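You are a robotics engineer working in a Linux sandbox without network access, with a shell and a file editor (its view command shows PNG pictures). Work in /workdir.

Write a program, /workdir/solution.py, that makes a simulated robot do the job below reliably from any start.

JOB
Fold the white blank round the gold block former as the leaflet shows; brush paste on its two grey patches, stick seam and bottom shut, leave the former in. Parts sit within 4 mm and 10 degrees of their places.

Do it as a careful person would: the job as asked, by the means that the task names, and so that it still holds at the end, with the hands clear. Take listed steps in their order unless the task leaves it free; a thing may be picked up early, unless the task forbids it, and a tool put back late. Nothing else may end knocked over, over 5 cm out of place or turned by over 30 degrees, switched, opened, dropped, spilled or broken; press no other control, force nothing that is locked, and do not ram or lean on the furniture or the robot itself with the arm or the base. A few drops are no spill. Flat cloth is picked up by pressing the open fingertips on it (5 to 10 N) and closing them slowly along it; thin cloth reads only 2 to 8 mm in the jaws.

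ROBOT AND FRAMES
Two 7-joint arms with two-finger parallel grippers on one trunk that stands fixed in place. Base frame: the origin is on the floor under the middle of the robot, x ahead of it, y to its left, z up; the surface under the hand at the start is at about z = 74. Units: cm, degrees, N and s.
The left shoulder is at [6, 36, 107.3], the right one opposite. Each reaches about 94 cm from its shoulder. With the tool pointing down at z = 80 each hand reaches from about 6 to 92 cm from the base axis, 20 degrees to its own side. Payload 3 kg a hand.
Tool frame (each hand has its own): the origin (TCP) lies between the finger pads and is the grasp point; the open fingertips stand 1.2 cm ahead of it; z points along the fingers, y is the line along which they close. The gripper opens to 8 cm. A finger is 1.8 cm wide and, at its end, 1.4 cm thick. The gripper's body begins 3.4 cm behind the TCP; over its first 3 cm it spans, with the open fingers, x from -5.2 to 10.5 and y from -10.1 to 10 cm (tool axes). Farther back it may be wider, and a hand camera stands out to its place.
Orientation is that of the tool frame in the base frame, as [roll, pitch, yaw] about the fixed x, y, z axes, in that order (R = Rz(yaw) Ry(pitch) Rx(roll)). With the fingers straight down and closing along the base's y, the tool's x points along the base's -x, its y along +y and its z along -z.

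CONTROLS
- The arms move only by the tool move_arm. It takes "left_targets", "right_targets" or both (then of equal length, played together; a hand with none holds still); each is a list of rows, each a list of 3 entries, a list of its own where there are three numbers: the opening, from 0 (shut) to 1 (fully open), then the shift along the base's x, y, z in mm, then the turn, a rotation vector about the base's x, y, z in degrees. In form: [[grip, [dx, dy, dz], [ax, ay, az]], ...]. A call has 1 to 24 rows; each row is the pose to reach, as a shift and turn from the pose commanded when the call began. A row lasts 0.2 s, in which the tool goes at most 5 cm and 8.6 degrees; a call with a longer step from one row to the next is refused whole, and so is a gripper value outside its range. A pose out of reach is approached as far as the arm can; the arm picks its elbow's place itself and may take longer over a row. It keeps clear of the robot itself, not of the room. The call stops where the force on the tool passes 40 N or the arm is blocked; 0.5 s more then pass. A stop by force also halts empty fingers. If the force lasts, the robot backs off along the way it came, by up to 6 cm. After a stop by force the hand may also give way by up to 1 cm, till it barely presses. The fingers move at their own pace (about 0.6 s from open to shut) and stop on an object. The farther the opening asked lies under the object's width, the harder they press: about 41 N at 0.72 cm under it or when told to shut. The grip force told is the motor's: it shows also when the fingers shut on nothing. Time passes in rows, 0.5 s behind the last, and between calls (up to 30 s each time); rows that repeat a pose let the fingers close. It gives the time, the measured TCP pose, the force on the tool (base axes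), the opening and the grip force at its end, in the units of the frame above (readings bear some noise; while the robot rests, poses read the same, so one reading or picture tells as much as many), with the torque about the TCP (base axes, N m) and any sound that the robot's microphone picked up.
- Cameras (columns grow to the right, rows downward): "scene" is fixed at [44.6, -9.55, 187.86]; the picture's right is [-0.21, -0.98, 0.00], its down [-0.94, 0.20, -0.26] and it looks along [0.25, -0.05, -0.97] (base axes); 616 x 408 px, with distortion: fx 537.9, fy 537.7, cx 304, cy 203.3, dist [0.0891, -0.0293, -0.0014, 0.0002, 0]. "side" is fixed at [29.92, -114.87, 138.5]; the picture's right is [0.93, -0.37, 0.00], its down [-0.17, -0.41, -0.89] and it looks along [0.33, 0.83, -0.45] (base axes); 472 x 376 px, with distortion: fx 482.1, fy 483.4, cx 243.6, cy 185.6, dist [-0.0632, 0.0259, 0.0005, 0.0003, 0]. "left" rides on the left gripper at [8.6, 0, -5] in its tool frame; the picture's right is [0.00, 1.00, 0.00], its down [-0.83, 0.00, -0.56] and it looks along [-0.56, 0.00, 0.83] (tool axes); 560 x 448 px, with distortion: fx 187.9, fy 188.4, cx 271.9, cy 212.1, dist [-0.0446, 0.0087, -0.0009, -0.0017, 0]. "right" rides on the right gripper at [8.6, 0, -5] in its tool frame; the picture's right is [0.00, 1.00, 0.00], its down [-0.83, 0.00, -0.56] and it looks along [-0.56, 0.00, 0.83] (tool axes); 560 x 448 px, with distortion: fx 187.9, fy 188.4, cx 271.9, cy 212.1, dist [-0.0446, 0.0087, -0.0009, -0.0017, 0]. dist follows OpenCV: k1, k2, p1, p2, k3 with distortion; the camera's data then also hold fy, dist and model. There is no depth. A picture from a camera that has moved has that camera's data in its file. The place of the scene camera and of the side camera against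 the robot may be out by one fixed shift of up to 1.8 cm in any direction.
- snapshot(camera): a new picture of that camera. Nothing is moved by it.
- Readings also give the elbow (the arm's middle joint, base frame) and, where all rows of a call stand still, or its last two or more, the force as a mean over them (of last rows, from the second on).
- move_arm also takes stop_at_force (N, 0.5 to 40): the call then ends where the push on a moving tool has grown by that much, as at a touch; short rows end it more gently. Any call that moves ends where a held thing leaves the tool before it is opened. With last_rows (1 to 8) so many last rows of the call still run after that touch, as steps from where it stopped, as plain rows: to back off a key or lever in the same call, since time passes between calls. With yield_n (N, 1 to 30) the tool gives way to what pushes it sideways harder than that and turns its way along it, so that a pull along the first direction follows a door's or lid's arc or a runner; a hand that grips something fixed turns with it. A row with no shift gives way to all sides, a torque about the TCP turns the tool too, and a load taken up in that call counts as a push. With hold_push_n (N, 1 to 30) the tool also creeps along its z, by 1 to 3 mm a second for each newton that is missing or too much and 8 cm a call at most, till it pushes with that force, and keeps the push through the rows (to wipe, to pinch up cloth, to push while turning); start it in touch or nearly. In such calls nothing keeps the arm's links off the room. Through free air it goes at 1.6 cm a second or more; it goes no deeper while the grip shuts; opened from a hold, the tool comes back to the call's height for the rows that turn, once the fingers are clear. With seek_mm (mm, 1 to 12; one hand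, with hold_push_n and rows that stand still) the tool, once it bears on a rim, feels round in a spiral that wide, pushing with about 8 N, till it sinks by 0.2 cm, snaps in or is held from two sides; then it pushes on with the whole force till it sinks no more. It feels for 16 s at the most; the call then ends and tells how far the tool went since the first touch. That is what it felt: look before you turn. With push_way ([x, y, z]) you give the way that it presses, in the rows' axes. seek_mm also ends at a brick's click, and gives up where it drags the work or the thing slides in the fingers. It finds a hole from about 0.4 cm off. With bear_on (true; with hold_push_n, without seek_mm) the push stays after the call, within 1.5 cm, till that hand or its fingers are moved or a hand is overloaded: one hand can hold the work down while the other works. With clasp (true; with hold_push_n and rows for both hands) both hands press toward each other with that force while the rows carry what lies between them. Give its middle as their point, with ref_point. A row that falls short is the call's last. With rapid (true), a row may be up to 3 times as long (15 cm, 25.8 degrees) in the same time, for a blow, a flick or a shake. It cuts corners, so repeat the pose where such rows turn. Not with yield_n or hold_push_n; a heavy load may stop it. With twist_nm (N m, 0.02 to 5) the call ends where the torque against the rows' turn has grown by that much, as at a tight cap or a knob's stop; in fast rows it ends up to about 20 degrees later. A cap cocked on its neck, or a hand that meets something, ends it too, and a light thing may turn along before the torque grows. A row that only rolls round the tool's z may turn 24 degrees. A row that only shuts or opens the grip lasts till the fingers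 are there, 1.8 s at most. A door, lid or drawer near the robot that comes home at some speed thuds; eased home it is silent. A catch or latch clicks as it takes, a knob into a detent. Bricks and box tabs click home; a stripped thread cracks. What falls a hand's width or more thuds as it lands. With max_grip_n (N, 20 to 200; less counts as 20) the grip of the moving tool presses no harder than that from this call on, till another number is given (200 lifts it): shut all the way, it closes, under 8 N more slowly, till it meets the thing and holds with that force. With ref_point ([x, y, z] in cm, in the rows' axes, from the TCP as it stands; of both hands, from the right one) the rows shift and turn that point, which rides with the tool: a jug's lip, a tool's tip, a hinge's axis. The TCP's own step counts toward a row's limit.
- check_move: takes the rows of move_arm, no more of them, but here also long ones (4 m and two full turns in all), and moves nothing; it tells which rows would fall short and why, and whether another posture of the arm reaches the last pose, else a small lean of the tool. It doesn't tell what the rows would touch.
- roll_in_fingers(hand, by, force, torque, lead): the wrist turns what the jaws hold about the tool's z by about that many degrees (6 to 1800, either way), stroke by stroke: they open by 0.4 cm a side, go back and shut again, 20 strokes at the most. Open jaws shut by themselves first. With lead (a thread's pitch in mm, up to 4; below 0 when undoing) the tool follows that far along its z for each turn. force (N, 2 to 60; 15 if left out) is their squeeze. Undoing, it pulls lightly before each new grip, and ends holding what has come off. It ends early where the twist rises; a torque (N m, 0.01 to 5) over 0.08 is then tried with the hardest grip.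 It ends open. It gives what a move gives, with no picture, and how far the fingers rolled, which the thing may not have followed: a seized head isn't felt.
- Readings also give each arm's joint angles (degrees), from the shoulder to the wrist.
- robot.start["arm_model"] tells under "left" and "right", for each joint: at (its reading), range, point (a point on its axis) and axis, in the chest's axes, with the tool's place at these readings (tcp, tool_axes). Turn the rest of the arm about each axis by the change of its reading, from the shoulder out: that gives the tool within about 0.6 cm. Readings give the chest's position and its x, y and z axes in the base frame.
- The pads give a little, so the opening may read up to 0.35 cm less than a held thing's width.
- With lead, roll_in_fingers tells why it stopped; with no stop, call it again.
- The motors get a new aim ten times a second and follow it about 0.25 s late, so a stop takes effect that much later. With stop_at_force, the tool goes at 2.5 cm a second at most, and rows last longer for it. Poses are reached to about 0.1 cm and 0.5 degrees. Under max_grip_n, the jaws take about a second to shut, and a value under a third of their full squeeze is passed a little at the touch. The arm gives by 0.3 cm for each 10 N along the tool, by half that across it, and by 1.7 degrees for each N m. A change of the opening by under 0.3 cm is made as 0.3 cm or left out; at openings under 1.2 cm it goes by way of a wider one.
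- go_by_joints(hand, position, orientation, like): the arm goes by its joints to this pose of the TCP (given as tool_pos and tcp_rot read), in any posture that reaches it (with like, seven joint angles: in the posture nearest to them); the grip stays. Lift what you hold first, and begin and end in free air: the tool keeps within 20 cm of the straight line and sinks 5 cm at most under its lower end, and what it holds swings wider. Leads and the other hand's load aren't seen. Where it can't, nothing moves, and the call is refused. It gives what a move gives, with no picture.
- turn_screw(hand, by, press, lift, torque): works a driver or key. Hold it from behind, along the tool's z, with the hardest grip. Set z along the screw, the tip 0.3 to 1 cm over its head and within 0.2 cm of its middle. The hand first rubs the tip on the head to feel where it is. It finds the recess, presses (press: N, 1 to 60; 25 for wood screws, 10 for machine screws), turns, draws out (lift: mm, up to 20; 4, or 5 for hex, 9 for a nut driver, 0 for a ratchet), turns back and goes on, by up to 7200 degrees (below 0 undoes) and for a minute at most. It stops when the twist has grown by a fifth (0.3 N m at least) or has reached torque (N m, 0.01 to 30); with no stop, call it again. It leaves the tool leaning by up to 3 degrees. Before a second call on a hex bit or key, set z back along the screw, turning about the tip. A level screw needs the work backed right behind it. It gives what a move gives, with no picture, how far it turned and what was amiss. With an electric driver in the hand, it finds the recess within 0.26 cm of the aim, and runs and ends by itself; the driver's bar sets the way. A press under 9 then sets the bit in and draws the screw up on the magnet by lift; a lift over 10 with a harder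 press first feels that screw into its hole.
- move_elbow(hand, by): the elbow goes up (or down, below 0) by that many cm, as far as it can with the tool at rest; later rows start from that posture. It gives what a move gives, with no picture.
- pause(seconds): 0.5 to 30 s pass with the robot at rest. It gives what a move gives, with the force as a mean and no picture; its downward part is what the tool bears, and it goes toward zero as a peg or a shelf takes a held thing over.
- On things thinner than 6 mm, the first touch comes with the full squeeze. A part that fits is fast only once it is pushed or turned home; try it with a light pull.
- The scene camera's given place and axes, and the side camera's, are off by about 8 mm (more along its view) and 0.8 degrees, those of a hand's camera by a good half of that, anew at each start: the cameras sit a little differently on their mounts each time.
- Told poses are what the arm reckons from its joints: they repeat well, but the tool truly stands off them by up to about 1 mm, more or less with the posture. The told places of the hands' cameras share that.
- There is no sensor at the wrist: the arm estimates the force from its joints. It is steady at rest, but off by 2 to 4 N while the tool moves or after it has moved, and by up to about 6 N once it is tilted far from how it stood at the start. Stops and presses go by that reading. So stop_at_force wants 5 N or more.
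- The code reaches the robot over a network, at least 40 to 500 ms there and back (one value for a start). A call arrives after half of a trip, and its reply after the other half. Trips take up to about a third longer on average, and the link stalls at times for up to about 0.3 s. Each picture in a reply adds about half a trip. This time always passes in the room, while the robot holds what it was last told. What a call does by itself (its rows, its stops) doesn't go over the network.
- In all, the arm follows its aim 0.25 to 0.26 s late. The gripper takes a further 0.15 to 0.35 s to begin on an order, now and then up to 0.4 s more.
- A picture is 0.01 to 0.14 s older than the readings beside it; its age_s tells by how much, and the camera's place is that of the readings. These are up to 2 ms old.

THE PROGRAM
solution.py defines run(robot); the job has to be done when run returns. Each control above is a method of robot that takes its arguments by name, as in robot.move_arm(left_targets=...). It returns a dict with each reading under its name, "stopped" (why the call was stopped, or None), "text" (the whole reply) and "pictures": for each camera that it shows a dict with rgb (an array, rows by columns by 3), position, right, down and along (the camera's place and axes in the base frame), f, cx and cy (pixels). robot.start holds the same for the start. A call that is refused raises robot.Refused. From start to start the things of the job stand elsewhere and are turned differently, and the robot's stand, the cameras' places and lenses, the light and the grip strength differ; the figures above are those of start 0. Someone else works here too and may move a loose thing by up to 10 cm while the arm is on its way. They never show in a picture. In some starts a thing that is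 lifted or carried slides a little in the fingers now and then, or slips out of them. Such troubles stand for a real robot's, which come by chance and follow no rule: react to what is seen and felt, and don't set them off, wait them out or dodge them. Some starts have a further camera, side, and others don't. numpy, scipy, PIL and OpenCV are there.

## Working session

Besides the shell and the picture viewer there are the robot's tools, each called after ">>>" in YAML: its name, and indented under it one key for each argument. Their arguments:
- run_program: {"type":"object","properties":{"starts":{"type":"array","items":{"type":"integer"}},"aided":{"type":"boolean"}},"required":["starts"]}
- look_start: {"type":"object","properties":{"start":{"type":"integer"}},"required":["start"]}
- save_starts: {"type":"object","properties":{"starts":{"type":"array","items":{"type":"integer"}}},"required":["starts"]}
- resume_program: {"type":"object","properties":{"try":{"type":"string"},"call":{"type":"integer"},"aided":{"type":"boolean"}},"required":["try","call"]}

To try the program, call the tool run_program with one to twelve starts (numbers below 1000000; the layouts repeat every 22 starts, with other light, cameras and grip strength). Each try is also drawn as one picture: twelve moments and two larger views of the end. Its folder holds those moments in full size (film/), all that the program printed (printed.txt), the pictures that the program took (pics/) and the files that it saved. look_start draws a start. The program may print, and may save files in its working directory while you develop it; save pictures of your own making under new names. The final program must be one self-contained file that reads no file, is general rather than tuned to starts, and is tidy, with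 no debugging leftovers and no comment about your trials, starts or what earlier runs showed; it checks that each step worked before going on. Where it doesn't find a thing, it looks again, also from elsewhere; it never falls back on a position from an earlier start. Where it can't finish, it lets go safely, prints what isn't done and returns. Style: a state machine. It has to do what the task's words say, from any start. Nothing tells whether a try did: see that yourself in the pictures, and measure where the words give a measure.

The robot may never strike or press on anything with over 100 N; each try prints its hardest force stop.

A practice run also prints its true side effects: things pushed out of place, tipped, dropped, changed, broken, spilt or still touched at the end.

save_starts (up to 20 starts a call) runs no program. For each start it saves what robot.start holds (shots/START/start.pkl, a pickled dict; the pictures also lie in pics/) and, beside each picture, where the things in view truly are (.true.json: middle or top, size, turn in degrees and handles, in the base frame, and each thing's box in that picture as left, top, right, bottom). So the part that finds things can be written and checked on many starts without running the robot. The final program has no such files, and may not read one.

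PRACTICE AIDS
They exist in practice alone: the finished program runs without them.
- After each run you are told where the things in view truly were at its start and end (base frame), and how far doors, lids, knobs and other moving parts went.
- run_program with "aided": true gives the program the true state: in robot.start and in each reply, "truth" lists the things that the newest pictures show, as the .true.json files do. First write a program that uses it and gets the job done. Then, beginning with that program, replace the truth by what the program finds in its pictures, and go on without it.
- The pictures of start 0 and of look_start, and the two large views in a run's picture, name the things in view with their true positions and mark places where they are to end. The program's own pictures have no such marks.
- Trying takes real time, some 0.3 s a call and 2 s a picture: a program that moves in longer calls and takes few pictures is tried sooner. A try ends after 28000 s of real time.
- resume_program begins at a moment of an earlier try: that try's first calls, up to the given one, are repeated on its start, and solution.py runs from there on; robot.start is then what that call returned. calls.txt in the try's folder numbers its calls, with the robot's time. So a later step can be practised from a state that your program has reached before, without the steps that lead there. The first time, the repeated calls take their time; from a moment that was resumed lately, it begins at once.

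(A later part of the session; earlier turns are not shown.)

>>> run_program:
  starts: [44,45,46,47,48,49,50,51]
  aided: true

```text
start 44: the program ran to its end; ended at 418 s after 183 calls; force stops 1, the hardest at 64 N; side effects: none; picture: runs/047_start44/film.png
truly, at the start (base frame, cm): white bag blank middle [67.2, -24.6, 74.0], turned -131.0 degrees; gold block former middle [81.4, 3.1, 76.6], turned -22.0 degrees; blue banded bundle middle [79.5, 21.2, 75.1], turned -90.0 degrees; press board middle [65.8, 29.2, 74.8], turned -90.0 degrees; red banded bundle middle [79.5, 29.2, 75.1], turned -90.0 degrees; white bag blank inner bottom flap middle [49.8, -29.9, 76.0], turned to 21.5 degrees (shut 90.0, open 0.0); white bag blank front middle [57.1, -36.3, 75.4], turned to 8.1 degrees (shut 90.0, open 0.0); white bag blank right tuck middle [55.2, -24.4, 74.8], turned to 24.0 degrees (shut 90.0, open 0.0); wing nut middle [89.6, 18.9, 76.0], turned 0.0 degrees; white bag blank right side middle [62.2, -30.6, 74.2], turned to 3.6 degrees (shut 90.0, open 0.0); wing nut middle [89.6, 25.9, 76.0], turned 0.0 degrees; green banded bundle middle [79.5, 37.2, 75.1], turned -90.0 degrees; white bag blank outer bottom flap middle [59.8, -18.2, 74.9], turned to 25.5 degrees (shut 90.0, open 0.0); parts rail middle [89.6, 28.7, 75.2], turned -90.0 degrees; washer middle [89.6, 32.7, 75.9], turned -90.0 degrees; white bag blank left tuck middle [65.2, -12.8, 75.2], turned to 24.0 degrees (shut 90.0, open 0.0)
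truly, at the end (base frame, cm): white bag blank middle [45.3, -4.3, 74.0], turned 89.0 degrees; gold block former middle [43.2, -4.3, 76.7], turned 89.0 degrees; white bag blank seam flap middle [44.8, -7.9, 79.5], turned to 89.6 degrees (shut 90.0, open 0.0)
truly, parts that move: white bag blank inner bottom flap turns from 90 (shut) to 0 (open) degrees: 21.5 at the start, 21.5 to 78.7 on the way, 43.4 at the end; white bag blank front turns from 90 (shut) to 0 (open) degrees: 8.1 at the start, 8 to 90.2 on the way, 90.2 at the end; white bag blank right tuck turns from 90 (shut) to 0 (open) degrees: 24 at the start, 24 to 104.1 on the way, 60.1 at the end; white bag blank right side turns from 90 (shut) to 0 (open) degrees: 3.6 at the start, 2.4 to 91.4 on the way, 90.1 at the end; white bag blank outer bottom flap turns from 90 (shut) to 0 (open) degrees: 25.5 at the start, 22.7 to 60.6 on the way, 30.3 at the end; white bag blank left tuck turns from 90 (shut) to 0 (open) degrees: 24 at the start, 24 to 97.3 on the way, 56.8 at the end; white bag blank left side turns from 90 (shut) to 0 (open) degrees: 11 at the start, 11 to 91.3 on the way, 90.4 at the end; white bag blank seam flap turns from 90 (shut) to 0 (open) degrees: 22 at the start, 22 to 91.7 on the way, 89.6 at the end
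check_paste t=216 {paste [1.   0.84]} err[-0.07  0.03 -0.02] FinW[ 0.04 10.53  0.  ] 
fold_wall t=240 {check left 54} err[-0.17  0.03 -0.02] FinW[ 0.04 10.53  0.  ] f=8 ls=50 obf=23 rs=2 sf=53
press_seam t=273 {check right 90} err[-0.08 -0.1  -0.59] FinW[-0.06 10.43  0.  ] f=89 ls=89 rs=91 sf=91
fold_tucks t=316 {bear 14.3; bear 14.9; check right_tuck 90} err[-0.11 -0.12 -0.85] FinW[-0.05 11.13  0.  ] lt=56 rt=60
fold_inner t=334 {bear 14.4; check inner 74} err[-0.11 -0.12 -0.85] FinW[-0.05 11.13  0.  ] ibf=78 lt=83 rt=83
   TEXT 154 ['stopped in row 9 (left hand): the force on the tool passed its limit at 64 N (the readings are from after the stop); the commanded pose is
press_bottom: the move ended early: stopped in row 9 (left hand): the force on the tool passed its limit at 64 N (the readings are from after the stop); the commanded pose is now the measured one
review: the former is not to be seen
review t=366 {stages [0.04 0.2  0.09 0.64 0.56 0.5 ]} err[   0.66   15.66 -179.97] FinW[-0.04 10.23  0.  ] f=90 ibf=43 ls=90 lt=57 obf=30 rs=90 rt=60 sf=90
   TEXT 165 ['left hand out of reach, approached as far as the arm can: row 5 (row 5: the arm would meet the other arm; short by 2.3 cm and 3.0 degrees)
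review: the move ended early: it fell short
   TEXT 169 ['left hand out of reach, approached as far as the arm can: row 5 (row 5: the arm would meet the other arm; short by 2.8 cm and 4.0 degrees)
review: the move ended early: stopped in row 6 (left hand): the arm was blocked (arm near the other arm); the commanded pose is now the measured one
   TEXT 173 ['left hand out of reach, approached as far as the arm can: row 5 (row 5: the arm would meet the other arm; short by 3.1 cm and 4.0 degrees)
review: the move ended early: it fell short
   TEXT 177 ['left hand out of reach, approached as far as the arm can: row 5 (row 5: the arm would meet the other arm; short by 2.3 cm and 3.0 degrees)
review: the move ended early: it fell short
   TEXT 181 ['left hand out of reach, approached as far as the arm can: row 5 (row 5: the arm would meet the other arm; short by 2.7 cm and 4.0 degrees)
review: the move ended early: stopped in row 6 (left hand): the arm was blocked (arm near the other arm); the commanded pose is now the measured one
Not done: sticking the bottom

start 45: the program ran to its end; ended at 395 s after 164 calls; force stops 0; side effects: none; picture: runs/047_start45/film.png
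truly, at the start (base frame, cm): white bag blank middle [60.0, -7.2, 74.0], turned 97.0 degrees; gold block former middle [48.8, 24.0, 76.6], turned 59.0 degrees; white bag blank seam flap middle [60.9, -18.7, 75.9], turned to 22.0 degrees (shut 90.0, open 0.0); white bag blank left side middle [60.8, -14.8, 74.6], turned to 11.0 degrees (shut 90.0, open 0.0); white bag blank left tuck middle [70.0, -13.6, 75.2], turned to 24.0 degrees (shut 90.0, open 0.0); paste pot brush middle [53.1, -34.7, 80.8], turned -69.0 degrees; white bag blank outer bottom flap middle [69.7, -6.0, 74.9], turned to 25.5 degrees (shut 90.0, open 0.0); white bag blank right side middle [58.9, 0.6, 74.2], turned to 3.6 degrees (shut 90.0, open 0.0); paste pot middle [53.1, -34.7, 77.1], turned -69.0 degrees; white bag blank right tuck middle [68.2, 1.6, 74.8], turned to 24.0 degrees (shut 90.0, open 0.0); leaflet middle [84.5, -0.9, 87.3], turned -85.0 degrees; white bag blank front middle [58.0, 8.2, 75.4], turned to 8.1 degrees (shut 90.0, open 0.0); white bag blank inner bottom flap middle [67.6, 9.3, 76.0], turned to 21.5 degrees (shut 90.0, open 0.0); blue banded bundle middle [64.5, 41.2, 75.1], turned -90.0 degrees; medium former middle [74.2, -57.5, 94.9], turned -90.0 degrees; press board middle [50.8, 49.2, 74.8], turned -90.0 degrees
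truly, at the end (base frame, cm): white bag blank middle [40.7, -0.2, 74.0], turned 87.0 degrees; gold block former middle [37.0, 0.0, 76.7], turned 87.0 degrees; paste pot brush middle [53.0, -34.7, 80.8], turned -70.0 degrees; press board middle [50.8, 49.2, 74.8], turned -90.0 degrees; paste pot middle [53.1, -34.7, 77.1], turned -69.0 degrees; red banded bundle middle [64.5, 49.2, 75.1], turned -90.0 degrees
truly, parts that move: white bag blank seam flap turns from 90 (shut) to 0 (open) degrees: 22 at the start, 22 to 90.7 on the way, 87.8 at the end; white bag blank left side turns from 90 (shut) to 0 (open) degrees: 11 at the start, 11 to 91.7 on the way, 89.8 at the end; white bag blank left tuck turns from 90 (shut) to 0 (open) degrees: 24 at the start, 24 to 118.2 on the way, 69.2 at the end; white bag blank outer bottom flap turns from 90 (shut) to 0 (open) degrees: 25.5 at the start, 22.8 to 59.1 on the way, 29.7 at the end; white bag blank right side turns from 90 (shut) to 0 (open) degrees: 3.6 at the start, 2 to 91.3 on the way, 91.2 at the end; white bag blank right tuck turns from 90 (shut) to 0 (open) degrees: 24 at the start, 24 to 103.5 on the way, 59.8 at the end; white bag blank front turns from 90 (shut) to 0 (open) degrees: 8.1 at the start, 7.9 to 88.6 on the way, 88.2 at the end; white bag blank inner bottom flap turns from 90 (shut) to 0 (open) degrees: 21.5 at the start, 21.5 to 78 on the way, 33.8 at the end
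check_paste t=137 {paste [1.   0.84]} err[ 0.03 -0.12 -0.02] FinW[ 0.04 10.33 -1.  ] 
fold_wall t=161 {check left 54} err[-0.02 -0.11  0.98] FinW[ 0.1  10.33  0.  ] f=8 ls=51 obf=23 rs=3 sf=53
press_seam t=195 {check right 90} err[ 0.08 -0.2   0.04] FinW[-0.1  10.33  0.  ] f=88 ls=90 rs=91 sf=88
fold_tucks t=238 {bear 16.9; bear 19.2; check right_tuck 66} err[ 0.03 -0.22 -0.04] FinW[-0.1  11.03  0.  ] lt=57 rt=60
fold_inner t=258 {bear 20.8; check inner 82} err[ 0.03 -0.22 -0.04] FinW[-0.1  11.03  0.  ] ibf=78 lt=83 rt=83
press_bottom: the former does not go home
review t=291 {stages [0.06 0.06 0.06 0.66 0.65 0.65]} err[0.04 0.96 0.43] FinW[-0.14 10.33  0.  ] f=88 ibf=44 ls=90 lt=57 obf=30 rs=91 rt=60 sf=88
fold_tucks: the blank is not to be seen
fold_tucks t=312 {bear 17.2} err[0.71 0.69 2.43] FinW[ 0.01 11.84  0.  ] lt=69 rt=60
review t=327 {stages [0.05 0.04 0.07 0.67 0.74 0.92]} err[ 0.13 -0.11  0.01] FinW[ 0.01 11.84  0.  ] f=88 ibf=34 ls=90 lt=69 obf=30 rs=91 rt=60 sf=88
inspect: the outer crease stands at 26 degrees only
inspect t=334 {check outer 26} err[ 0.1  -0.08  0.01] FinW[ 0.01 11.84  0.  ] 
review t=342 {stages [0.08 0.06 0.07 0.8  0.71 0.94]} err[ 0.11 -0.09  0.1 ] FinW[ 0.01 11.84  0.  ] f=88 ibf=34 ls=90 lt=69 obf=30 rs=91 rt=60 sf=88
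inspect: the outer crease stands at 26 degrees only
inspect t=348 {check outer 26} err[ 0.07 -0.09  0.01] FinW[ 0.01 11.84  0.  ] 
review t=356 {stages [0.08 0.06 0.08 0.76 0.87 0.92]} err[ 0.1  -0.09 -0.04] FinW[ 0.01 11.84  0.  ] f=88 ibf=34 ls=90 lt=69 obf=30 rs=91 rt=60 sf=88
inspect: the outer crease stands at 30 degrees only
inspect t=362 {check outer 30} err[ 0.08 -0.07  0.  ] FinW[ 0.01 11.84  0.  ] 
review t=370 {stages [0.1  0.09 0.09 0.67 0.73 0.91]} err[ 0.16 -0.11  0.1 ] FinW[ 0.01 11.84  0.  ] f=88 ibf=34 ls=90 lt=69 obf=30 rs=91 rt=60 sf=88
inspect: the outer crease stands at 30 degrees only
inspect t=376 {check outer 30} err[ 0.11 -0.1   0.03] FinW[ 0.01 11.84  0.  ] 
review t=384 {stages [0.08 0.08 0.05 0.81 0.83 0.95]} err[ 0.09 -0.09  0.06] FinW[ 0.01 11.84  0.  ] f=88 ibf=34 ls=90 lt=69 obf=30 rs=91 rt=60 sf=88
inspect: the outer crease stands at 26 degrees only
inspect t=390 {check outer 26} err[ 0.07 -0.08 -0.03] FinW[ 0.01 11.84  0.  ] 
Not done: sticking the bottom

start 46: the program ran to its end; ended at 648 s after 312 calls; force stops 0; side effects: none; picture: runs/047_start46/film.png
truly, at the start (base frame, cm): white bag blank middle [68.5, -21.2, 74.0], turned -113.0 degrees; gold block former middle [73.0, 1.2, 76.6], turned 95.0 degrees; white bag blank inner bottom flap middle [53.6, -31.5, 76.0], turned to 21.5 degrees (shut 90.0, open 0.0); white bag blank front middle [62.5, -35.4, 75.4], turned to 8.1 degrees (shut 90.0, open 0.0); white bag blank left tuck middle [63.0, -10.6, 75.2], turned to 24.0 degrees (shut 90.0, open 0.0); white bag blank right tuck middle [57.0, -24.6, 74.8], turned to 24.0 degrees (shut 90.0, open 0.0); white bag blank right side middle [65.6, -28.4, 74.2], turned to 3.6 degrees (shut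 90.0, open 0.0); white bag blank outer bottom flap middle [59.5, -17.3, 74.9], turned to 25.5 degrees (shut 90.0, open 0.0); white bag blank seam flap middle [73.5, -10.7, 75.9], turned to 22.0 degrees (shut 90.0, open 0.0); press board middle [65.8, 34.2, 74.8], turned -90.0 degrees; white bag blank left side middle [71.7, -14.1, 74.6], turned to 11.0 degrees (shut 90.0, open 0.0); paste pot brush middle [80.3, -48.9, 80.8], turned -96.0 degrees; blue banded bundle middle [79.5, 26.2, 75.1], turned -90.0 degrees; paste pot middle [80.3, -48.9, 77.1], turned -96.0 degrees; red banded bundle middle [79.5, 34.2, 75.1], turned -90.0 degrees
truly, at the end (base frame, cm): white bag blank middle [45.6, -0.8, 74.0], turned 91.0 degrees; gold block former middle [42.9, -0.9, 76.7], turned 91.0 degrees; white bag blank right side middle [45.4, 4.2, 76.9], turned to 90.6 degrees (shut 90.0, open 0.0); white bag blank right tuck middle [54.1, 3.1, 76.8], turned to 62.1 degrees (shut 90.0, open 0.0); white bag blank front middle [45.6, -0.8, 79.7], turned to 89.0 degrees (shut 90.0, open 0.0); white bag blank inner bottom flap middle [55.0, -0.6, 78.6], turned to 40.7 degrees (shut 90.0, open 0.0); white bag blank seam flap middle [45.2, -4.4, 79.6], turned to 87.9 degrees (shut 90.0, open 0.0); white bag blank outer bottom flap middle [55.4, -0.6, 75.0], turned to 29.7 degrees (shut 90.0, open 0.0); white bag blank left tuck middle [54.3, -4.3, 76.8], turned to 59.0 degrees (shut 90.0, open 0.0); white bag blank left side middle [45.6, -5.8, 76.8], turned to 90.2 degrees (shut 90.0, open 0.0); press board middle [65.8, 34.2, 74.8], turned -90.0 degrees; blue banded bundle middle [79.5, 26.2, 75.1], turned -90.0 degrees; red banded bundle middle [79.5, 34.2, 75.1], turned -90.0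 degrees; green banded bundle middle [79.5, 42.2, 75.1], turned -90.0 degrees; wing nut middle [89.6, 23.9, 76.0], turned 0.0 degrees
truly, parts that move: white bag blank inner bottom flap turns from 90 (shut) to 0 (open) degrees: 21.5 at the start, 21.5 to 90 on the way, 40.7 at the end; white bag blank front turns from 90 (shut) to 0 (open) degrees: 8.1 at the start, 8 to 89.1 on the way, 89 at the end; white bag blank left tuck turns from 90 (shut) to 0 (open) degrees: 24 at the start, 24 to 100.8 on the way, 59 at the end; white bag blank right tuck turns from 90 (shut) to 0 (open) degrees: 24 at the start, 24 to 107.4 on the way, 62.1 at the end; white bag blank right side turns from 90 (shut) to 0 (open) degrees: 3.6 at the start, 2.3 to 91.4 on the way, 90.6 at the end; white bag blank outer bottom flap turns from 90 (shut) to 0 (open) degrees: 25.5 at the start, 22.6 to 60.5 on the way, 29.7 at the end; white bag blank seam flap turns from 90 (shut) to 0 (open) degrees: 22 at the start, 22 to 92 on the way, 87.9 at the end; white bag blank left side turns from 90 (shut) to 0 (open) degrees: 11 at the start, 11 to 90.7 on the way, 90.2 at the end
6.1] 103
find_brush t=294 {brush [ 75.16 -32.02  76.01] -0.94 14.24} true [74.7, -32.0, 76.1] 103
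   TEXT 169 ['stopped in row 5 (right hand): the held thing left the tool; the commanded pose is now the measured one']
lift_brush: the move ended early: stopped in row 5 (right hand): the held thing left the tool; the commanded pose is now the measured one
find_brush t=327 {brush [ 72.19 -32.05  76.15] -1.39 14.94} true [71.7, -32.0, 76.1] 103
check_paste t=366 {paste [0. 0.]} err[-0.   -0.03 -0.34] FinW[-0.02 10.43  0.  ] 
check_paste t=438 {paste [1.   0.84]} err[-0.02 -0.06 -0.4 ] FinW[-0.02 10.43  0.  ] 
fold_wall t=463 {check left 54} err[-0.07  0.05  0.6 ] FinW[-0.06 10.53  0.  ] f=8 ls=51 obf=23 rs=2 sf=54
press_seam t=495 {check right 90} err[ 0.14 -0.03  0.02] FinW[-0.06 10.53  0.  ] f=89 ls=90 rs=91 sf=88
fold_tucks t=536 {bear 16.4; bear 18.2; check right_tuck 90} err[-0.08 -0.01 -0.65] FinW[-0.04 11.33  0.  ] lt=58 rt=62
fold_inner t=554 {bear 18.4; check inner 82} err[-0.08 -0.01 -0.65] FinW[-0.04 11.33  0.  ] ibf=83 lt=86 rt=86
press_bottom: the former does not go home
review t=588 {stages [0.1  0.09 0.15 0.68 0.88 0.57]} err[ 0.1   0.13 -0.1 ] FinW[-0.04 10.23  0.  ] f=89 ibf=47 ls=90 lt=60 obf=31 rs=91 rt=62 sf=88
fold_inner: the inner crease stands at 26 degrees only
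fold_inner t=602 {bear 17.8; check inner 26} err[ 0.1   0.13 -0.1 ] FinW[-0.04 10.33  0.  ] ibf=90 lt=89 rt=89
review t=618 {stages [0.11 0.1  0.1  0.72 0.97 0.89]} err[-0.04 -0.04 -0.44] FinW[-0.08 10.34  0.  ] f=89 ibf=50 ls=90 lt=63 obf=31 rs=91 rt=63 sf=88
   TEXT 307 ['left hand out of reach, approached as far as the arm can: row 2 (row 2: joint 6 at its end (1 is at the shoulder); short by 0.6 cm and 2.0
fold_tucks: the move ended early: it fell short
fold_tucks t=639 {bear 20.6} err[ 0.1  -0.14  0.47] FinW[-0.05 10.83  0.  ] lt=59 rt=62
   TEXT 308 ['left hand out of reach, approached as far as the arm can: row 3 (row 3: joint 5, 6 at its end (1 is at the shoulder); short by 0.9 cm and 
retreat: the move ended early: it fell short
   TEXT 309 ['left hand out of reach, approached as far as the arm can: row 2 (row 2: joint 5, 6 at its end (1 is at the shoulder); short by 0.9 cm and 
retreat: the move ended early: it fell short
   TEXT 311 ['left hand out of reach, approached as far as the arm can: row 1 (row 1: joint 5, 6 at its end (1 is at the shoulder); short by 1.7 cm and 
The left hand did not get clear: the move ended early: it fell short
Not done: sticking the bottom

start 47: the program ran to its end; ended at 400 s after 187 calls; force stops 0; side effects: none; picture: runs/047_start47/film.png
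truly, at the start (base frame, cm): white bag blank middle [75.5, -9.7, 74.0], turned -68.0 degrees; gold block former middle [79.8, 15.1, 76.6], turned 117.0 degrees; paste pot brush middle [74.8, -38.1, 80.8], turned -57.0 degrees; white bag blank inner bottom flap middle [72.3, -27.5, 76.0], turned to 21.5 degrees (shut 90.0, open 0.0); white bag blank right tuck middle [69.8, -20.3, 74.8], turned to 24.0 degrees (shut 90.0, open 0.0); white bag blank outer bottom flap middle [66.4, -13.3, 74.9], turned to 25.5 degrees (shut 90.0, open 0.0); paste pot middle [74.8, -38.1, 77.1], turned -57.0 degrees; white bag blank left tuck middle [64.1, -6.1, 75.2], turned to 24.0 degrees (shut 90.0, open 0.0); white bag blank front middle [81.3, -24.0, 75.4], turned to 8.1 degrees (shut 90.0, open 0.0); white bag blank seam flap middle [71.6, 1.2, 75.9], turned to 22.0 degrees (shut 90.0, open 0.0); white bag blank right side middle [78.5, -16.9, 74.2], turned to 3.6 degrees (shut 90.0, open 0.0); press board middle [70.8, 44.2, 74.8], turned -90.0 degrees; blue banded bundle middle [84.5, 36.2, 75.1], turned -90.0 degrees; white bag blank left side middle [72.7, -2.5, 74.6], turned to 11.0 degrees (shut 90.0, open 0.0); red banded bundle middle [84.5, 44.2, 75.1], turned -90.0 degrees
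truly, at the end (base frame, cm): white bag blank middle [48.1, -0.3, 74.0], turned 92.0 degrees; gold block former middle [45.3, -0.4, 76.7], turned 92.0 degrees
truly, parts that move: white bag blank inner bottom flap turns from 90 (shut) to 0 (open) degrees: 21.5 at the start, 21.5 to 80.3 on the way, 43.5 at the end; white bag blank right tuck turns from 90 (shut) to 0 (open) degrees: 24 at the start, 24 to 100.3 on the way, 57.7 at the end; white bag blank outer bottom flap turns from 90 (shut) to 0 (open) degrees: 25.5 at the start, 22.7 to 25.5 on the way, 22.8 at the end; white bag blank left tuck turns from 90 (shut) to 0 (open) degrees: 24 at the start, 24 to 96.7 on the way, 56.6 at the end; white bag blank front turns from 90 (shut) to 0 (open) degrees: 8.1 at the start, 8 to 89.7 on the way, 89.7 at the end; white bag blank seam flap turns from 90 (shut) to 0 (open) degrees: 22 at the start, 22 to 92 on the way, 89.3 at the end; white bag blank right side turns from 90 (shut) to 0 (open) degrees: 3.6 at the start, 2.2 to 91.3 on the way, 90.6 at the end; white bag blank left side turns from 90 (shut) to 0 (open) degrees: 11 at the start, 11 to 90.6 on the way, 90.5 at the end
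check_paste t=194 {paste [1.   0.88]} err[ 0.19 -0.18  0.72] FinW[-0.08 10.43  0.  ] 
fold_wall t=218 {check left 54} err[-0.22 -0.09  0.72] FinW[-0.08 10.43  0.  ] f=8 ls=51 obf=23 rs=2 sf=54
press_seam t=250 {check right 90} err[ 0.15 -0.15 -0.03] FinW[-0.04 10.43  0.  ] f=89 ls=90 rs=91 sf=90
fold_tucks t=290 {bear 15.4; bear 14.7; check right_tuck 58} err[ 0.11 -0.21 -0.16] FinW[ 0.05 10.93  0.  ] lt=55 rt=58
fold_inner: the inner crease stands at 54 degrees only
fold_inner t=310 {bear 15.7; check inner 54} err[ 0.11 -0.21 -0.16] FinW[ 0.05 10.93  0.  ] ibf=80 lt=84 rt=84
review t=326 {stages [0.08 0.11 0.15 0.68 0.9  0.91]} err[ 0.21 -0.09  0.38] FinW[-0.   10.93  0.  ] f=90 ibf=44 ls=90 lt=57 obf=23 rs=91 rt=58 sf=89
inspect: the outer crease stands at 18 degrees only
inspect t=331 {check outer 18} err[ 0.15 -0.11  0.32] FinW[-0.   10.93  0.  ] 
review t=338 {stages [0.09 0.09 0.08 0.79 0.84 0.95]} err[ 0.19 -0.14  0.13] FinW[-0.   10.93  0.  ] f=90 ibf=44 ls=90 lt=57 obf=23 rs=91 rt=58 sf=89
inspect: the outer crease stands at 14 degrees only
inspect t=344 {check outer 14} err[ 0.16 -0.1   0.36] FinW[-0.   10.93  0.  ] 
review t=351 {stages [0.11 0.1  0.08 0.8  0.9  0.94]} err[ 0.17 -0.1   0.4 ] FinW[-0.   10.93  0.  ] f=90 ibf=44 ls=90 lt=57 obf=23 rs=91 rt=58 sf=89
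inspect: the outer crease stands at 22 degrees only
inspect t=357 {check outer 22} err[ 0.18 -0.12  0.34] FinW[-0.   10.93  0.  ] 
review t=364 {stages [0.11 0.1  0.12 0.67 0.86 0.92]} err[ 0.31 -0.1   0.38] FinW[-0.   10.93  0.  ] f=90 ibf=44 ls=90 lt=57 obf=23 rs=91 rt=58 sf=89
inspect: the outer crease stands at 18 degrees only
inspect t=369 {check outer 18} err[ 0.19 -0.11  0.38] FinW[-0.   10.93  0.  ] 
review t=377 {stages [0.13 0.12 0.08 0.76 0.89 0.93]} err[ 0.26 -0.12  0.46] FinW[-0.   10.93  0.  ] f=90 ibf=44 ls=90 lt=57 obf=23 rs=91 rt=58 sf=89
inspect: the outer crease stands at 18 degrees only
inspect t=383 {check outer 18} err[ 0.17 -0.12  0.29] FinW[-0.   10.93  0.  ] 
review t=390 {stages [0.12 0.11 0.1  0.83 0.9  0.99]} err[ 0.25 -0.11  0.45] FinW[-0.   10.93  0.  ] f=90 ibf=44 ls=90 lt=57 obf=23 rs=91 rt=58 sf=89
inspect: the outer crease stands at 22 degrees only
inspect t=395 {check outer 22} err[ 0.14 -0.1   0.28] FinW[-0.   10.93  0.  ] 
Not done: sticking the bottom

start 48: the program ran to its end; ended at 497 s after 210 calls; force stops 0; side effects: none; picture: runs/047_start48/film.png
truly, at the start (base frame, cm): white bag blank middle [74.0, -14.8, 74.0], turned -110.0 degrees; gold block former middle [87.0, 7.8, 76.6], turned 93.0 degrees; white bag blank inner bottom flap middle [59.7, -26.0, 76.0], turned to 21.5 degrees (shut 90.0, open 0.0); white bag blank right tuck middle [62.7, -18.9, 74.8], turned to 24.0 degrees (shut 90.0, open 0.0); white bag blank front middle [68.8, -29.3, 75.4], turned to 8.1 degrees (shut 90.0, open 0.0); white bag blank left tuck middle [67.8, -4.5, 75.2], turned to 24.0 degrees (shut 90.0, open 0.0); press board middle [70.8, 34.2, 74.8], turned -90.0 degrees; white bag blank right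 side middle [71.5, -22.2, 74.2], turned to 3.6 degrees (shut 90.0, open 0.0); white bag blank outer bottom flap middle [64.7, -11.5, 74.9], turned to 25.5 degrees (shut 90.0, open 0.0); white bag blank seam flap middle [78.3, -4.0, 75.9], turned to 22.0 degrees (shut 90.0, open 0.0); blue banded bundle middle [84.5, 26.2, 75.1], turned -90.0 degrees; white bag blank left side middle [76.7, -7.6, 74.6], turned to 11.0 degrees (shut 90.0, open 0.0); paste pot brush middle [75.1, -49.6, 80.8], turned -74.0 degrees; red banded bundle middle [84.5, 34.2, 75.1], turned -90.0 degrees; paste pot middle [75.1, -49.6, 77.1], turned -74.0 degrees; wing nut middle [94.6, 23.9, 76.0], turned 0.0 degrees
truly, at the end (base frame, cm): white bag blank middle [48.2, -0.5, 74.0], turned 91.0 degrees; gold block former middle [44.9, -0.6, 76.7], turned 91.0 degrees
truly, parts that move: white bag blank inner bottom flap turns from 90 (shut) to 0 (open) degrees: 21.5 at the start, 21.5 to 76.1 on the way, 34.1 at the end; white bag blank right tuck turns from 90 (shut) to 0 (open) degrees: 24 at the start, 24 to 109.7 on the way, 64.3 at the end; white bag blank front turns from 90 (shut) to 0 (open) degrees: 8.1 at the start, 8 to 90.1 on the way, 90.1 at the end; white bag blank left tuck turns from 90 (shut) to 0 (open) degrees: 24 at the start, 24 to 104.3 on the way, 60.9 at the end; white bag blank right side turns from 90 (shut) to 0 (open) degrees: 3.6 at the start, 2 to 91.4 on the way, 90.1 at the end; white bag blank outer bottom flap turns from 90 (shut) to 0 (open) degrees: 25.5 at the start, 22.8 to 25.5 on the way, 22.9 at the end; white bag blank seam flap turns from 90 (shut) to 0 (open) degrees: 22 at the start, 22 to 92 on the way, 89.6 at the end; white bag blank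 left side turns from 90 (shut) to 0 (open) degrees: 11 at the start, 11 to 90.2 on the way, 90.2 at the end
check_paste t=227 {paste [1.  0.8]} err[-0.19 -0.07 -0.73] FinW[-0.16 10.43  0.  ] 
fold_wall t=252 {check left 54} err[-0.1  -0.07  1.27] FinW[-0.04 10.33  0.  ] f=8 ls=51 obf=23 rs=2 sf=54
press_seam t=287 {check right 90} err[-0.17 -0.22 -0.95] FinW[-0.1  10.33  0.  ] f=90 ls=90 rs=90 sf=90
fold_tucks t=332 {bear 16.0; bear 16.1; check right_tuck 90} err[-0.2  -0.16 -0.56] FinW[-0.05 11.03  0.  ] lt=56 rt=60
fold_inner: the inner crease stands at 46 degrees only
fold_inner t=353 {bear 14.7; check inner 46} err[-0.2  -0.16 -0.56] FinW[-0.05 11.13  0.  ] ibf=76 lt=82 rt=82
review t=370 {stages [0.08 0.08 0.11 0.7  0.91 0.78]} err[-0.   -0.11 -0.74] FinW[-0.1  11.14  0.  ] f=90 ibf=41 ls=90 lt=56 obf=23 rs=90 rt=60 sf=90
fold_tucks: the right_tuck crease stands at 14 degrees only
fold_tucks t=415 {bear 15.6; bear 13.8; check right_tuck 14} err[-0.14 -0.31 -0.7 ] FinW[-0.04 11.43  0.  ] lt=61 rt=64
review t=430 {stages [0.09 0.08 0.09 0.66 0.83 0.95]} err[-0.18 -0.09 -0.69] FinW[-0.04 11.43  0.  ] f=90 ibf=34 ls=90 lt=61 obf=23 rs=90 rt=64 sf=90
inspect: the outer crease stands at 18 degrees only
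inspect t=436 {check outer 18} err[-0.13 -0.05 -0.81] FinW[-0.04 11.43  0.  ] 
review t=445 {stages [0.07 0.07 0.09 0.63 0.85 0.93]} err[ 0.11 -0.06 -0.73] FinW[-0.04 11.43  0.  ] f=90 ibf=34 ls=90 lt=61 obf=23 rs=90 rt=64 sf=90
inspect: the outer crease stands at 18 degrees only
inspect t=451 {check outer 18} err[-0.13 -0.07 -0.79] FinW[-0.04 11.43  0.  ] 
review t=458 {stages [0.09 0.08 0.12 0.75 0.86 0.97]} err[-0.14 -0.06 -0.76] FinW[-0.04 11.43  0.  ] f=90 ibf=34 ls=90 lt=61 obf=23 rs=90 rt=64 sf=90
inspect: the outer crease stands at 22 degrees only
inspect t=465 {check outer 22} err[-0.14 -0.05 -0.81] FinW[-0.04 11.43  0.  ] 
review t=473 {stages [0.1  0.08 0.08 0.65 0.78 0.9 ]} err[-0.19 -0.09 -0.68] FinW[-0.04 11.43  0.  ] f=90 ibf=34 ls=90 lt=61 obf=23 rs=90 rt=64 sf=90
inspect: the outer crease stands at 18 degrees only
inspect t=479 {check outer 18} err[-0.15 -0.08 -0.74] FinW[-0.04 11.43  0.  ] 
review t=487 {stages [0.08 0.08 0.11 0.63 0.83 0.91]} err[ 0.12 -0.07 -0.67] FinW[-0.04 11.43  0.  ] f=90 ibf=34 ls=90 lt=61 obf=23 rs=90 rt=64 sf=90
inspect: the outer crease stands at 22 degrees only
inspect t=493 {check outer 22} err[-0.16 -0.06 -0.8 ] FinW[-0.04 11.43  0.  ] 
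Not done: sticking the bottom

start 49: the program ran to its end; ended at 360 s after 161 calls; force stops 0; side effects: none; picture: runs/047_start49/film.png
truly, at the start (base frame, cm): white bag blank middle [72.8, -30.0, 74.0], turned 158.0 degrees; gold block former middle [81.5, 6.8, 76.6], turned -157.0 degrees; paste pot brush middle [61.1, -48.0, 80.8], turned -104.0 degrees; white bag blank front middle [58.4, -24.3, 75.4], turned to 8.1 degrees (shut 90.0, open 0.0); paste pot middle [61.1, -48.0, 77.1], turned -104.0 degrees; white bag blank right side middle [65.5, -27.2, 74.2], turned to 3.6 degrees (shut 90.0, open 0.0); white bag blank inner bottom flap middle [62.1, -15.4, 76.0], turned to 21.5 degrees (shut 90.0, open 0.0); top board middle [65.8, 59.2, 75.1], turned -90.0 degrees; white bag blank right tuck middle [69.0, -18.6, 74.8], turned to 24.0 degrees (shut 90.0, open 0.0); press board middle [65.8, 34.2, 74.8], turned -90.0 degrees; white bag blank outer bottom flap middle [76.4, -20.9, 74.9], turned to 25.5 degrees (shut 90.0, open 0.0); white bag blank left side middle [79.9, -33.0, 74.6], turned to 11.0 degrees (shut 90.0, open 0.0)
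truly, at the end (base frame, cm): white bag blank middle [47.4, -0.6, 74.0], turned 89.0 degrees; gold block former middle [45.2, -0.6, 76.7], turned 89.0 degrees; paste pot brush middle [61.1, -48.3, 80.8], turned -104.0 degrees; paste pot middle [61.1, -48.1, 77.1], turned -105.0 degrees
truly, parts that move: white bag blank front turns from 90 (shut) to 0 (open) degrees: 8.1 at the start, 8 to 89.5 on the way, 89.3 at the end; white bag blank right side turns from 90 (shut) to 0 (open) degrees: 3.6 at the start, 2.1 to 91.3 on the way, 90.9 at the end; white bag blank inner bottom flap turns from 90 (shut) to 0 (open) degrees: 21.5 at the start, 21.5 to 89.6 on the way, 89.6 at the end; white bag blank right tuck turns from 90 (shut) to 0 (open) degrees: 24 at the start, 24 to 94.9 on the way, 89.1 at the end; white bag blank outer bottom flap turns from 90 (shut) to 0 (open) degrees: 25.5 at the start, 22.8 to 90.4 on the way, 90.4 at the end; white bag blank left side turns from 90 (shut) to 0 (open) degrees: 11 at the start, 11 to 90.6 on the way, 90.3 at the end; white bag blank left tuck turns from 90 (shut) to 0 (open) degrees: 24 at the start, 24 to 94.3 on the way, 89.1 at the end; white bag blank seam flap turns from 90 (shut) to 0 (open) degrees: 22 at the start, 22 to 91.9 on the way, 89.4 at the end
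check_paste t=200 {paste [1.   0.84]} err[ 0.05 -0.08  0.2 ] FinW[-0.1  10.43  0.  ] 
fold_wall t=222 {check left 54} err[-0.21  0.02  1.2 ] FinW[-0.14 10.53  0.  ] f=8 ls=51 obf=23 rs=3 sf=54
press_seam t=255 {check right 90} err[-0.11 -0.08 -0.22] FinW[-0.1  10.53  0.  ] f=89 ls=90 rs=91 sf=90
fold_tucks t=295 {bear 14.0; bear 14.1; check right_tuck 70} err[-0.04 -0.14 -0.21] FinW[-0.1  10.53  0.  ] lt=54 rt=54
fold_inner t=314 {bear 14.7; check inner 78} err[-0.04 -0.14 -0.21] FinW[-0.   10.53  0.  ] ibf=80 lt=84 rt=84
inspect t=355 {push -0.14 age 151.9; check outer 90; home 0.1} err[ 0.12 -0.04  0.09] FinW[-0.04 10.33  0.  ] 
The bag is folded and stuck, with the former in it.

start 50: the program ran to its end; ended at 300 s after 168 calls; force stops 0; side effects: none; picture: runs/047_start50/film.png
truly, at the start (base frame, cm): white bag blank middle [67.8, -21.5, 74.0], turned -91.0 degrees; gold block former middle [62.0, 8.7, 76.6], turned -32.0 degrees; white bag blank inner bottom flap middle [57.7, -36.7, 76.0], turned to 21.5 degrees (shut 90.0, open 0.0); white bag blank right tuck middle [58.4, -29.0, 74.8], turned to 24.0 degrees (shut 90.0, open 0.0); white bag blank outer bottom flap middle [57.9, -21.3, 74.9], turned to 25.5 degrees (shut 90.0, open 0.0); paste pot brush middle [64.0, -46.7, 80.8], turned -66.0 degrees; white bag blank left tuck middle [58.7, -13.7, 75.2], turned to 24.0 degrees (shut 90.0, open 0.0); blue banded bundle middle [74.5, 31.2, 75.1], turned -90.0 degrees; white bag blank front middle [67.5, -37.0, 75.4], turned to 8.1 degrees (shut 90.0, open 0.0); white bag blank right side middle [67.7, -29.4, 74.2], turned to 3.6 degrees (shut 90.0, open 0.0); paste pot middle [64.0, -46.7, 77.1], turned -66.0 degrees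; press board middle [60.8, 39.2, 74.8], turned -90.0 degrees; white bag blank left side middle [68.1, -13.9, 74.6], turned to 11.0 degrees (shut 90.0, open 0.0); red banded bundle middle [74.5, 39.2, 75.1], turned -90.0 degrees; white bag blank seam flap middle [68.5, -10.0, 75.9], turned to 22.0 degrees (shut 90.0, open 0.0); wing nut middle [84.6, 28.9, 76.0], turned 0.0 degrees
truly, at the end (base frame, cm): white bag blank middle [47.6, -0.6, 74.0], turned 93.0 degrees; gold block former middle [45.5, -0.9, 76.7], turned 92.0 degrees; paste pot brush middle [64.1, -46.7, 80.8], turned -22.0 degrees; press board middle [60.8, 39.2, 74.8], turned -90.0 degrees; paste pot middle [64.0, -46.7, 77.1], turned -66.0 degrees
truly, parts that move: white bag blank inner bottom flap turns from 90 (shut) to 0 (open) degrees: 21.5 at the start, 21.5 to 21.5 on the way, 21.5 at the end; white bag blank right tuck turns from 90 (shut) to 0 (open) degrees: 24 at the start, 24 to 24 on the way, 24 at the end; white bag blank outer bottom flap turns from 90 (shut) to 0 (open) degrees: 25.5 at the start, 25.5 to 25.5 on the way, 25.5 at the end; white bag blank left tuck turns from 90 (shut) to 0 (open) degrees: 24 at the start, 24 to 24 on the way, 24 at the end; white bag blank front turns from 90 (shut) to 0 (open) degrees: 8.1 at the start, 8.1 to 8.1 on the way, 8.1 at the end; white bag blank right side turns from 90 (shut) to 0 (open) degrees: 3.6 at the start, 3.6 to 3.6 on the way, 3.6 at the end; white bag blank left side turns from 90 (shut) to 0 (open) degrees: 11 at the start, 9.7 to 11 on the way, 9.7 at the end; white bag blank seam flap turns from 90 (shut) to 0 (open) degrees: 22 at the start, 22 to 22 on the way, 22 at the end
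   TEXT 47 ['stopped in row 14 (right hand): the held thing left the tool; the commanded pose is now the measured one']
stroke: the move ended early: stopped in row 14 (right hand): the held thing left the tool; the commanded pose is now the measured one
find_brush t=101 {brush [ 64.44 -12.67  76.11] 314.4 14.56} true [64.1, -12.4, 76.1] 103
find_brush t=189 {brush [ 64.7  -16.6   76.12] 132.28 13.54} true [65.0, -16.8, 76.1] 103
   TEXT 104 ['heard: thud']
find_brush t=228 {brush [ 64.79 -16.53  76.16] 134.67 13.05} true [65.1, -16.8, 76.1] 103
find_brush: the open pot is not to be seen
find_brush t=259 true [64.1, -46.7, 80.8] 0
find_brush: the open pot is not to be seen
find_brush t=264 true [64.1, -46.7, 80.8] 0
find_brush: the open pot is not to be seen
find_brush t=268 true [64.1, -46.7, 80.8] 0
find_brush: the open pot is not to be seen
find_brush t=273 true [64.1, -46.7, 80.8] 0
find_brush: the open pot is not to be seen
find_brush t=278 true [64.1, -46.7, 80.8] 0
find_brush: the open pot is not to be seen
find_brush t=282 true [64.1, -46.7, 80.8] 0
find_brush: the open pot is not to be seen
find_brush t=287 true [64.1, -46.7, 80.8] 0
find_brush: the open pot is not to be seen
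find_brush t=291 true [64.1, -46.7, 80.8] 0
find_brush: the open pot is not to be seen
find_brush t=296 true [64.1, -46.7, 80.8] 0
Not done: pasting the patches, sticking the seam, sticking the bottom, putting the brush back

start 51: the program ran to its end; ended at 448 s after 180 calls; force stops 0; side effects: none; picture: runs/047_start51/film.png
truly, at the start (base frame, cm): white bag blank middle [64.8, -5.6, 74.0], turned -100.0 degrees; gold block former middle [61.9, 23.2, 76.6], turned -103.0 degrees; white bag blank front middle [62.1, -20.9, 75.4], turned to 8.1 degrees (shut 90.0, open 0.0); white bag blank inner bottom flap middle [52.6, -19.1, 76.0], turned to 21.5 degrees (shut 90.0, open 0.0); white bag blank right side middle [63.6, -13.3, 74.2], turned to 3.6 degrees (shut 90.0, open 0.0); white bag blank right tuck middle [54.4, -11.6, 74.8], turned to 24.0 degrees (shut 90.0, open 0.0); white bag blank outer bottom flap middle [55.1, -3.9, 74.9], turned to 25.5 degrees (shut 90.0, open 0.0); white bag blank left side middle [66.3, 1.9, 74.6], turned to 11.0 degrees (shut 90.0, open 0.0); white bag blank left tuck middle [57.1, 3.5, 75.2], turned to 24.0 degrees (shut 90.0, open 0.0); paste pot brush middle [85.4, -28.5, 80.8], turned -87.0 degrees; white bag blank seam flap middle [67.3, 5.7, 75.9], turned to 22.0 degrees (shut 90.0, open 0.0); paste pot middle [85.4, -28.5, 77.1], turned -87.0 degrees; press board middle [65.8, 49.2, 74.8], turned -90.0 degrees; blue banded bundle middle [79.5, 41.2, 75.1], turned -90.0 degrees; leaflet middle [97.9, 1.7, 87.3], turned -104.0 degrees
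truly, at the end (base frame, cm): white bag blank middle [45.1, 5.1, 74.0], turned 89.0 degrees; gold block former middle [42.4, 5.2, 76.7], turned 89.0 degrees
truly, parts that move: white bag blank front turns from 90 (shut) to 0 (open) degrees: 8.1 at the start, 7.8 to 89.8 on the way, 89.4 at the end; white bag blank inner bottom flap turns from 90 (shut) to 0 (open) degrees: 21.5 at the start, 21.5 to 83.5 on the way, 36.1 at the end; white bag blank right side turns from 90 (shut) to 0 (open) degrees: 3.6 at the start, 2.1 to 91.3 on the way, 90.3 at the end; white bag blank right tuck turns from 90 (shut) to 0 (open) degrees: 24 at the start, 24 to 99.3 on the way, 57.4 at the end; white bag blank outer bottom flap turns from 90 (shut) to 0 (open) degrees: 25.5 at the start, 22.8 to 60.8 on the way, 30.3 at the end; white bag blank left side turns from 90 (shut) to 0 (open) degrees: 11 at the start, 11 to 91.3 on the way, 90.9 at the end; white bag blank left tuck turns from 90 (shut) to 0 (open) degrees: 24 at the start, 24 to 99.9 on the way, 58.5 at the end; white bag blank seam flap turns from 90 (shut) to 0 (open) degrees: 22 at the start, 22 to 91.9 on the way, 87.4 at the end
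check_paste t=183 {paste [1.   0.84]} err[ 0.07 -0.04  0.08] FinW[-0.16 10.33 -1.  ] 
fold_wall t=209 {check left 54} err[-0.09  0.06  1.08] FinW[-0.1  10.33  0.  ] f=8 ls=51 obf=23 rs=3 sf=54
press_seam t=244 {check right 90} err[ 0.04 -0.1   0.38] FinW[-0.06 10.33  0.  ] f=88 ls=90 rs=91 sf=88
fold_tucks t=289 {bear 10.7; bear 14.7; check right_tuck 66} err[ 0.19 -0.12  0.66] FinW[-0.15 10.83  0.  ] lt=57 rt=57
fold_inner t=310 {bear 15.1; check inner 86} err[ 0.19 -0.12  0.66] FinW[-0.15 10.83  0.  ] ibf=83 lt=86 rt=86
press_bottom: the former does not go home
review t=343 {stages [0.05 0.07 0.1  0.8  0.75 0.55]} err[0.16 0.23 0.37] FinW[-0.06 10.33  0.  ] f=88 ibf=46 ls=90 lt=59 obf=30 rs=91 rt=58 sf=88
fold_tucks: the blank is not to be seen
fold_tucks t=364 {bear 12.6} err[ 0.54 -0.26  2.37] FinW[ 0.05 10.83  0.  ] lt=58 rt=57
review: the blank is not to be seen
review t=379 {stages [0.07 0.06 0.06 0.78 0.71 0.73]} err[0.29 0.07 0.79] FinW[ 0.05 10.83  0.  ] f=89 ibf=36 ls=91 lt=58 obf=30 rs=90 rt=57 sf=87
review t=393 {stages [0.06 0.06 0.08 0.74 0.71 0.85]} err[0.25 0.02 0.8 ] FinW[ 0.05 10.83  0.  ] f=89 ibf=36 ls=91 lt=58 obf=30 rs=90 rt=57 sf=87
inspect: the outer crease stands at 26 degrees only
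inspect t=399 {check outer 26} err[0.28 0.04 0.87] FinW[ 0.05 10.83  0.  ] 
review t=408 {stages [0.06 0.07 0.08 0.81 0.77 0.86]} err[0.3  0.04 0.91] FinW[ 0.05 10.83  0.  ] f=89 ibf=36 ls=91 lt=58 obf=30 rs=90 rt=57 sf=87
inspect: the outer crease stands at 26 degrees only
inspect t=414 {check outer 26} err[0.32 0.06 0.8 ] FinW[ 0.05 10.83  0.  ] 
review t=422 {stages [0.09 0.1  0.07 0.78 0.78 0.98]} err[ 0.35 -0.01  0.86] FinW[ 0.05 10.83  0.  ] f=89 ibf=36 ls=91 lt=58 obf=30 rs=90 rt=57 sf=87
inspect: the outer crease stands at 26 degrees only
inspect t=428 {check outer 26} err[0.28 0.05 0.92] FinW[ 0.05 10.83  0.  ] 
review t=437 {stages [0.07 0.06 0.07 0.73 0.74 0.98]} err[0.43 0.03 0.92] FinW[ 0.05 10.83  0.  ] f=89 ibf=36 ls=91 lt=58 obf=30 rs=90 rt=57 sf=87
inspect: the outer crease stands at 26 degrees only
inspect t=443 {check outer 26} err[0.22 0.04 0.75] FinW[ 0.05 10.83  0.  ] 
Not done: sticking the bottom
```

```bash
cd /workdir; cat dev/lg.py; python3 dev/lg.py 047_start45 fold_outer,press_bottom left | head -30;  python3 dev/lg.py 047_start44 fold_outer,press_bottom left | head -30; python3 dev/lg.py 047_start49 fold_outer,press_bottom left | head -30
```

```text
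import sys,pickle,numpy as np
np.set_printoptions(precision=1,suppress=True,linewidth=220)
log,_,marks=pickle.load(open(f'/workdir/runs/{sys.argv[1]}/log.pkl','rb'))
for st,k,r,T,n in log:
    if st in sys.argv[2].split(',') and 'time' in r:
        o='%d %s %.0f '%(n,k[:4],r['time'])
        for h in ('left','right'):
            if len(sys.argv)>3 and h not in sys.argv[3]: continue
            o+='| %s %s '%(np.array(r[h+'_tool_pos']),np.array(r[h+'_wrist_force']))
            if len(sys.argv)>3: o+=str(np.array(r[h+'_joint angles']).round().astype(int))
        print(o,(r.get('stopped') or '')[:20])
108 move 261 | [47.4  3.6 80.3] [1.1 0.8 5.1] [ 35  29  -9 130  95  56  40] 
109 move 264 | [47.4  3.6 80.3] [1.4 0.8 4.5] [ 35  29  -9 130  95  56  40] 
110 move 266 | [47.4  3.6 80.8] [ 1.8  0.3 -0.2] [ 35  28  -9 131  95  56  41] 
111 move 271 | [31.2  6.8 87.8] [ 1.1 -0.4  0. ] [ 51  -2  -3 154  11  36  56] 
112 move 274 | [26.9  0.3 77.5] [ 1.1 -0.7  0.6] [ 60  18   0 152   1  10  59] 
113 move 275 | [27.9  0.4 77.5] [-1.5 -1.3 -1.1] [ 59  19   0 151   0  10  58] stopped in row 6 (le
149 move 337 | [52.3 -0.5 80.2] [ 1.3 -1.1  5.1] [ 34  35  -7 119  93  55  46] 
150 move 338 | [52.3 -0.5 80.2] [ 1.3 -1.2  5. ] [ 34  35  -7 119  93  55  46] 
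151 move 342 | [52.3 -0.5 80.2] [ 1.4 -0.9  5.3] [ 34  35  -7 119  93  55  46] 
152 move 343 | [52.2 -0.5 80.7] [-1.3  0.3 -1.7] [ 34  34  -7 120  92  54  47] 
153 move 348 | [36.1  2.7 87.7] [-0.1  0.7  0.4] [ 53   6  -7 142  12  39  54] 
154 move 351 | [31.8 -4.  80.4] [ 0.2  0.4 -0.2] [ 62  19  -5 141   5  20  53] stopped in row 9 (le
146 move 317 | [51.7  2.7 80.3] [-0.4  0.5  6.5] [ 29  32  -5 123  90  55  44] 
147 move 318 | [51.7  2.7 80.3] [-0.2  0.4  5.8] [ 29  32  -5 123  90  55  44] 
148 move 321 | [51.7  2.8 80.3] [0.  0.4 5.7] [ 29  32  -5 123  90  55  44] 
149 move 323 | [51.6  2.7 80.7] [-1.   1.7 -0.8] [ 29  32  -5 123  90  54  45] 
150 move 328 | [35.5  6.  87.8] [ 1.4 -1.3 -0.9] [ 47   2  -3 147  10  38  53] 
151 move 330 | [31.7 -0.4 77.5] [1.1 0.7 1.8] [ 55  21   0 146   1  13  54] 
152 move 333 | [33.7 -0.5 77.5] [-0.7  0.2  0.4] [ 54  22   0 144   1  14  52] 
153 move 335 | [34.2 -0.5 77.5] [-0.7 -0.2  2.5] [ 53  23  -1 143   0  14  51] stopped in row 8 (le
154 move 336 | [34.2 -0.5 77.5] [-1.3 -1.1  1.5] [ 53  22  -1 143   0  14  51] 
155 paus 346 | [34.2 -0.5 77.5] [-1.5 -0.9  1.6] [ 53  22  -1 143   0  14  51] 
156 move 348 | [32.8 -0.4 88. ] [-1.2 -1.2 -0.7] [ 55   4  -1 147   0  29  54] 
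157 move 350 | [32.8 -0.4 88. ] [-1.3 -1.2 -0.5] [ 55   4  -1 147   0  29  54] 
```

```bash
cd /workdir; diff bak/src_042/h_fold.py src/h_fold.py | head -5; ls runs/047_start45 runs/047_start45/film; ls runs/045_start22 ; grep -n "bear\|push" runs/045*/printed.txt | cut -c1-220
```

```text
7,24c7,15
<     def press(self, hand, pose, opening, depth):
<         """Lower the hand onto the bag, whose top it should meet at a pose, and bear on it."""
<         arms, up = self.arms, np.eye(6)[2]
<         arms.move(hand, pose + 3.5 * up, opening=opening)
runs/047_start45:
calls.txt
film
film.png
log.pkl
pics
printed.txt
solution.py

runs/047_start45/film:
00_0s.png
01_20s.png
02_48s.png
03_66s.png
04_88s.png
05_110s.png
06_141s.png
07_170s.png
08_223s.png
09_271s.png
10_346s.png
11_395s.png
calls.txt
film
film.png
log.pkl
pics
printed.txt
solution.py
runs/045_start14/printed.txt:3:press_seam t=233 {bear 3.5; check right 90} err[-0.14 -0.04  0.14] FinW[-0.08 10.53  0.  ] f=89 ls=90 rs=91 sf=90
runs/045_start14/printed.txt:4:fold_tucks t=274 {bear 6.9; bear 11.9; check right_tuck 66} err[ 0.16 -0.1   0.61] FinW[-0.06 11.23  0.  ] lt=57 rt=62
runs/045_start14/printed.txt:5:fold_inner t=293 {bear 11.3; check inner 86} err[ 0.06 -0.1   0.61] FinW[-0.06 11.23  0.  ] ibf=83 lt=86 rt=86
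runs/045_start14/printed.txt:7:inspect t=337 {push -0.26 age 160.1} err[0.04 0.3  0.61] FinW[-0.11 10.23  0.  ] 
runs/045_start22/printed.txt:3:press_seam t=282 {bear 9.9; check right 90} err[ 0.21 -0.05  0.21] FinW[-0.   10.33  0.  ] f=89 ls=90 rs=91 sf=90
runs/045_start22/printed.txt:4:fold_tucks t=325 {bear 11.8; bear 14.4; check right_tuck 66} err[ 0.15 -0.07  0.52] FinW[-0.1  11.03  0.  ] lt=59 rt=59
runs/045_start22/printed.txt:5:fold_inner t=344 {bear 13.5; check inner 90} err[ 0.15 -0.07  0.52] FinW[-0.1  11.03  0.  ] ibf=88 lt=88 rt=88
runs/045_start22/printed.txt:6:inspect t=391 {push -0.2 age 160.3; check outer 90; home 0.06} err[ 0.16 -0.07  0.33] FinW[-0.   10.33  0.  ] 
```

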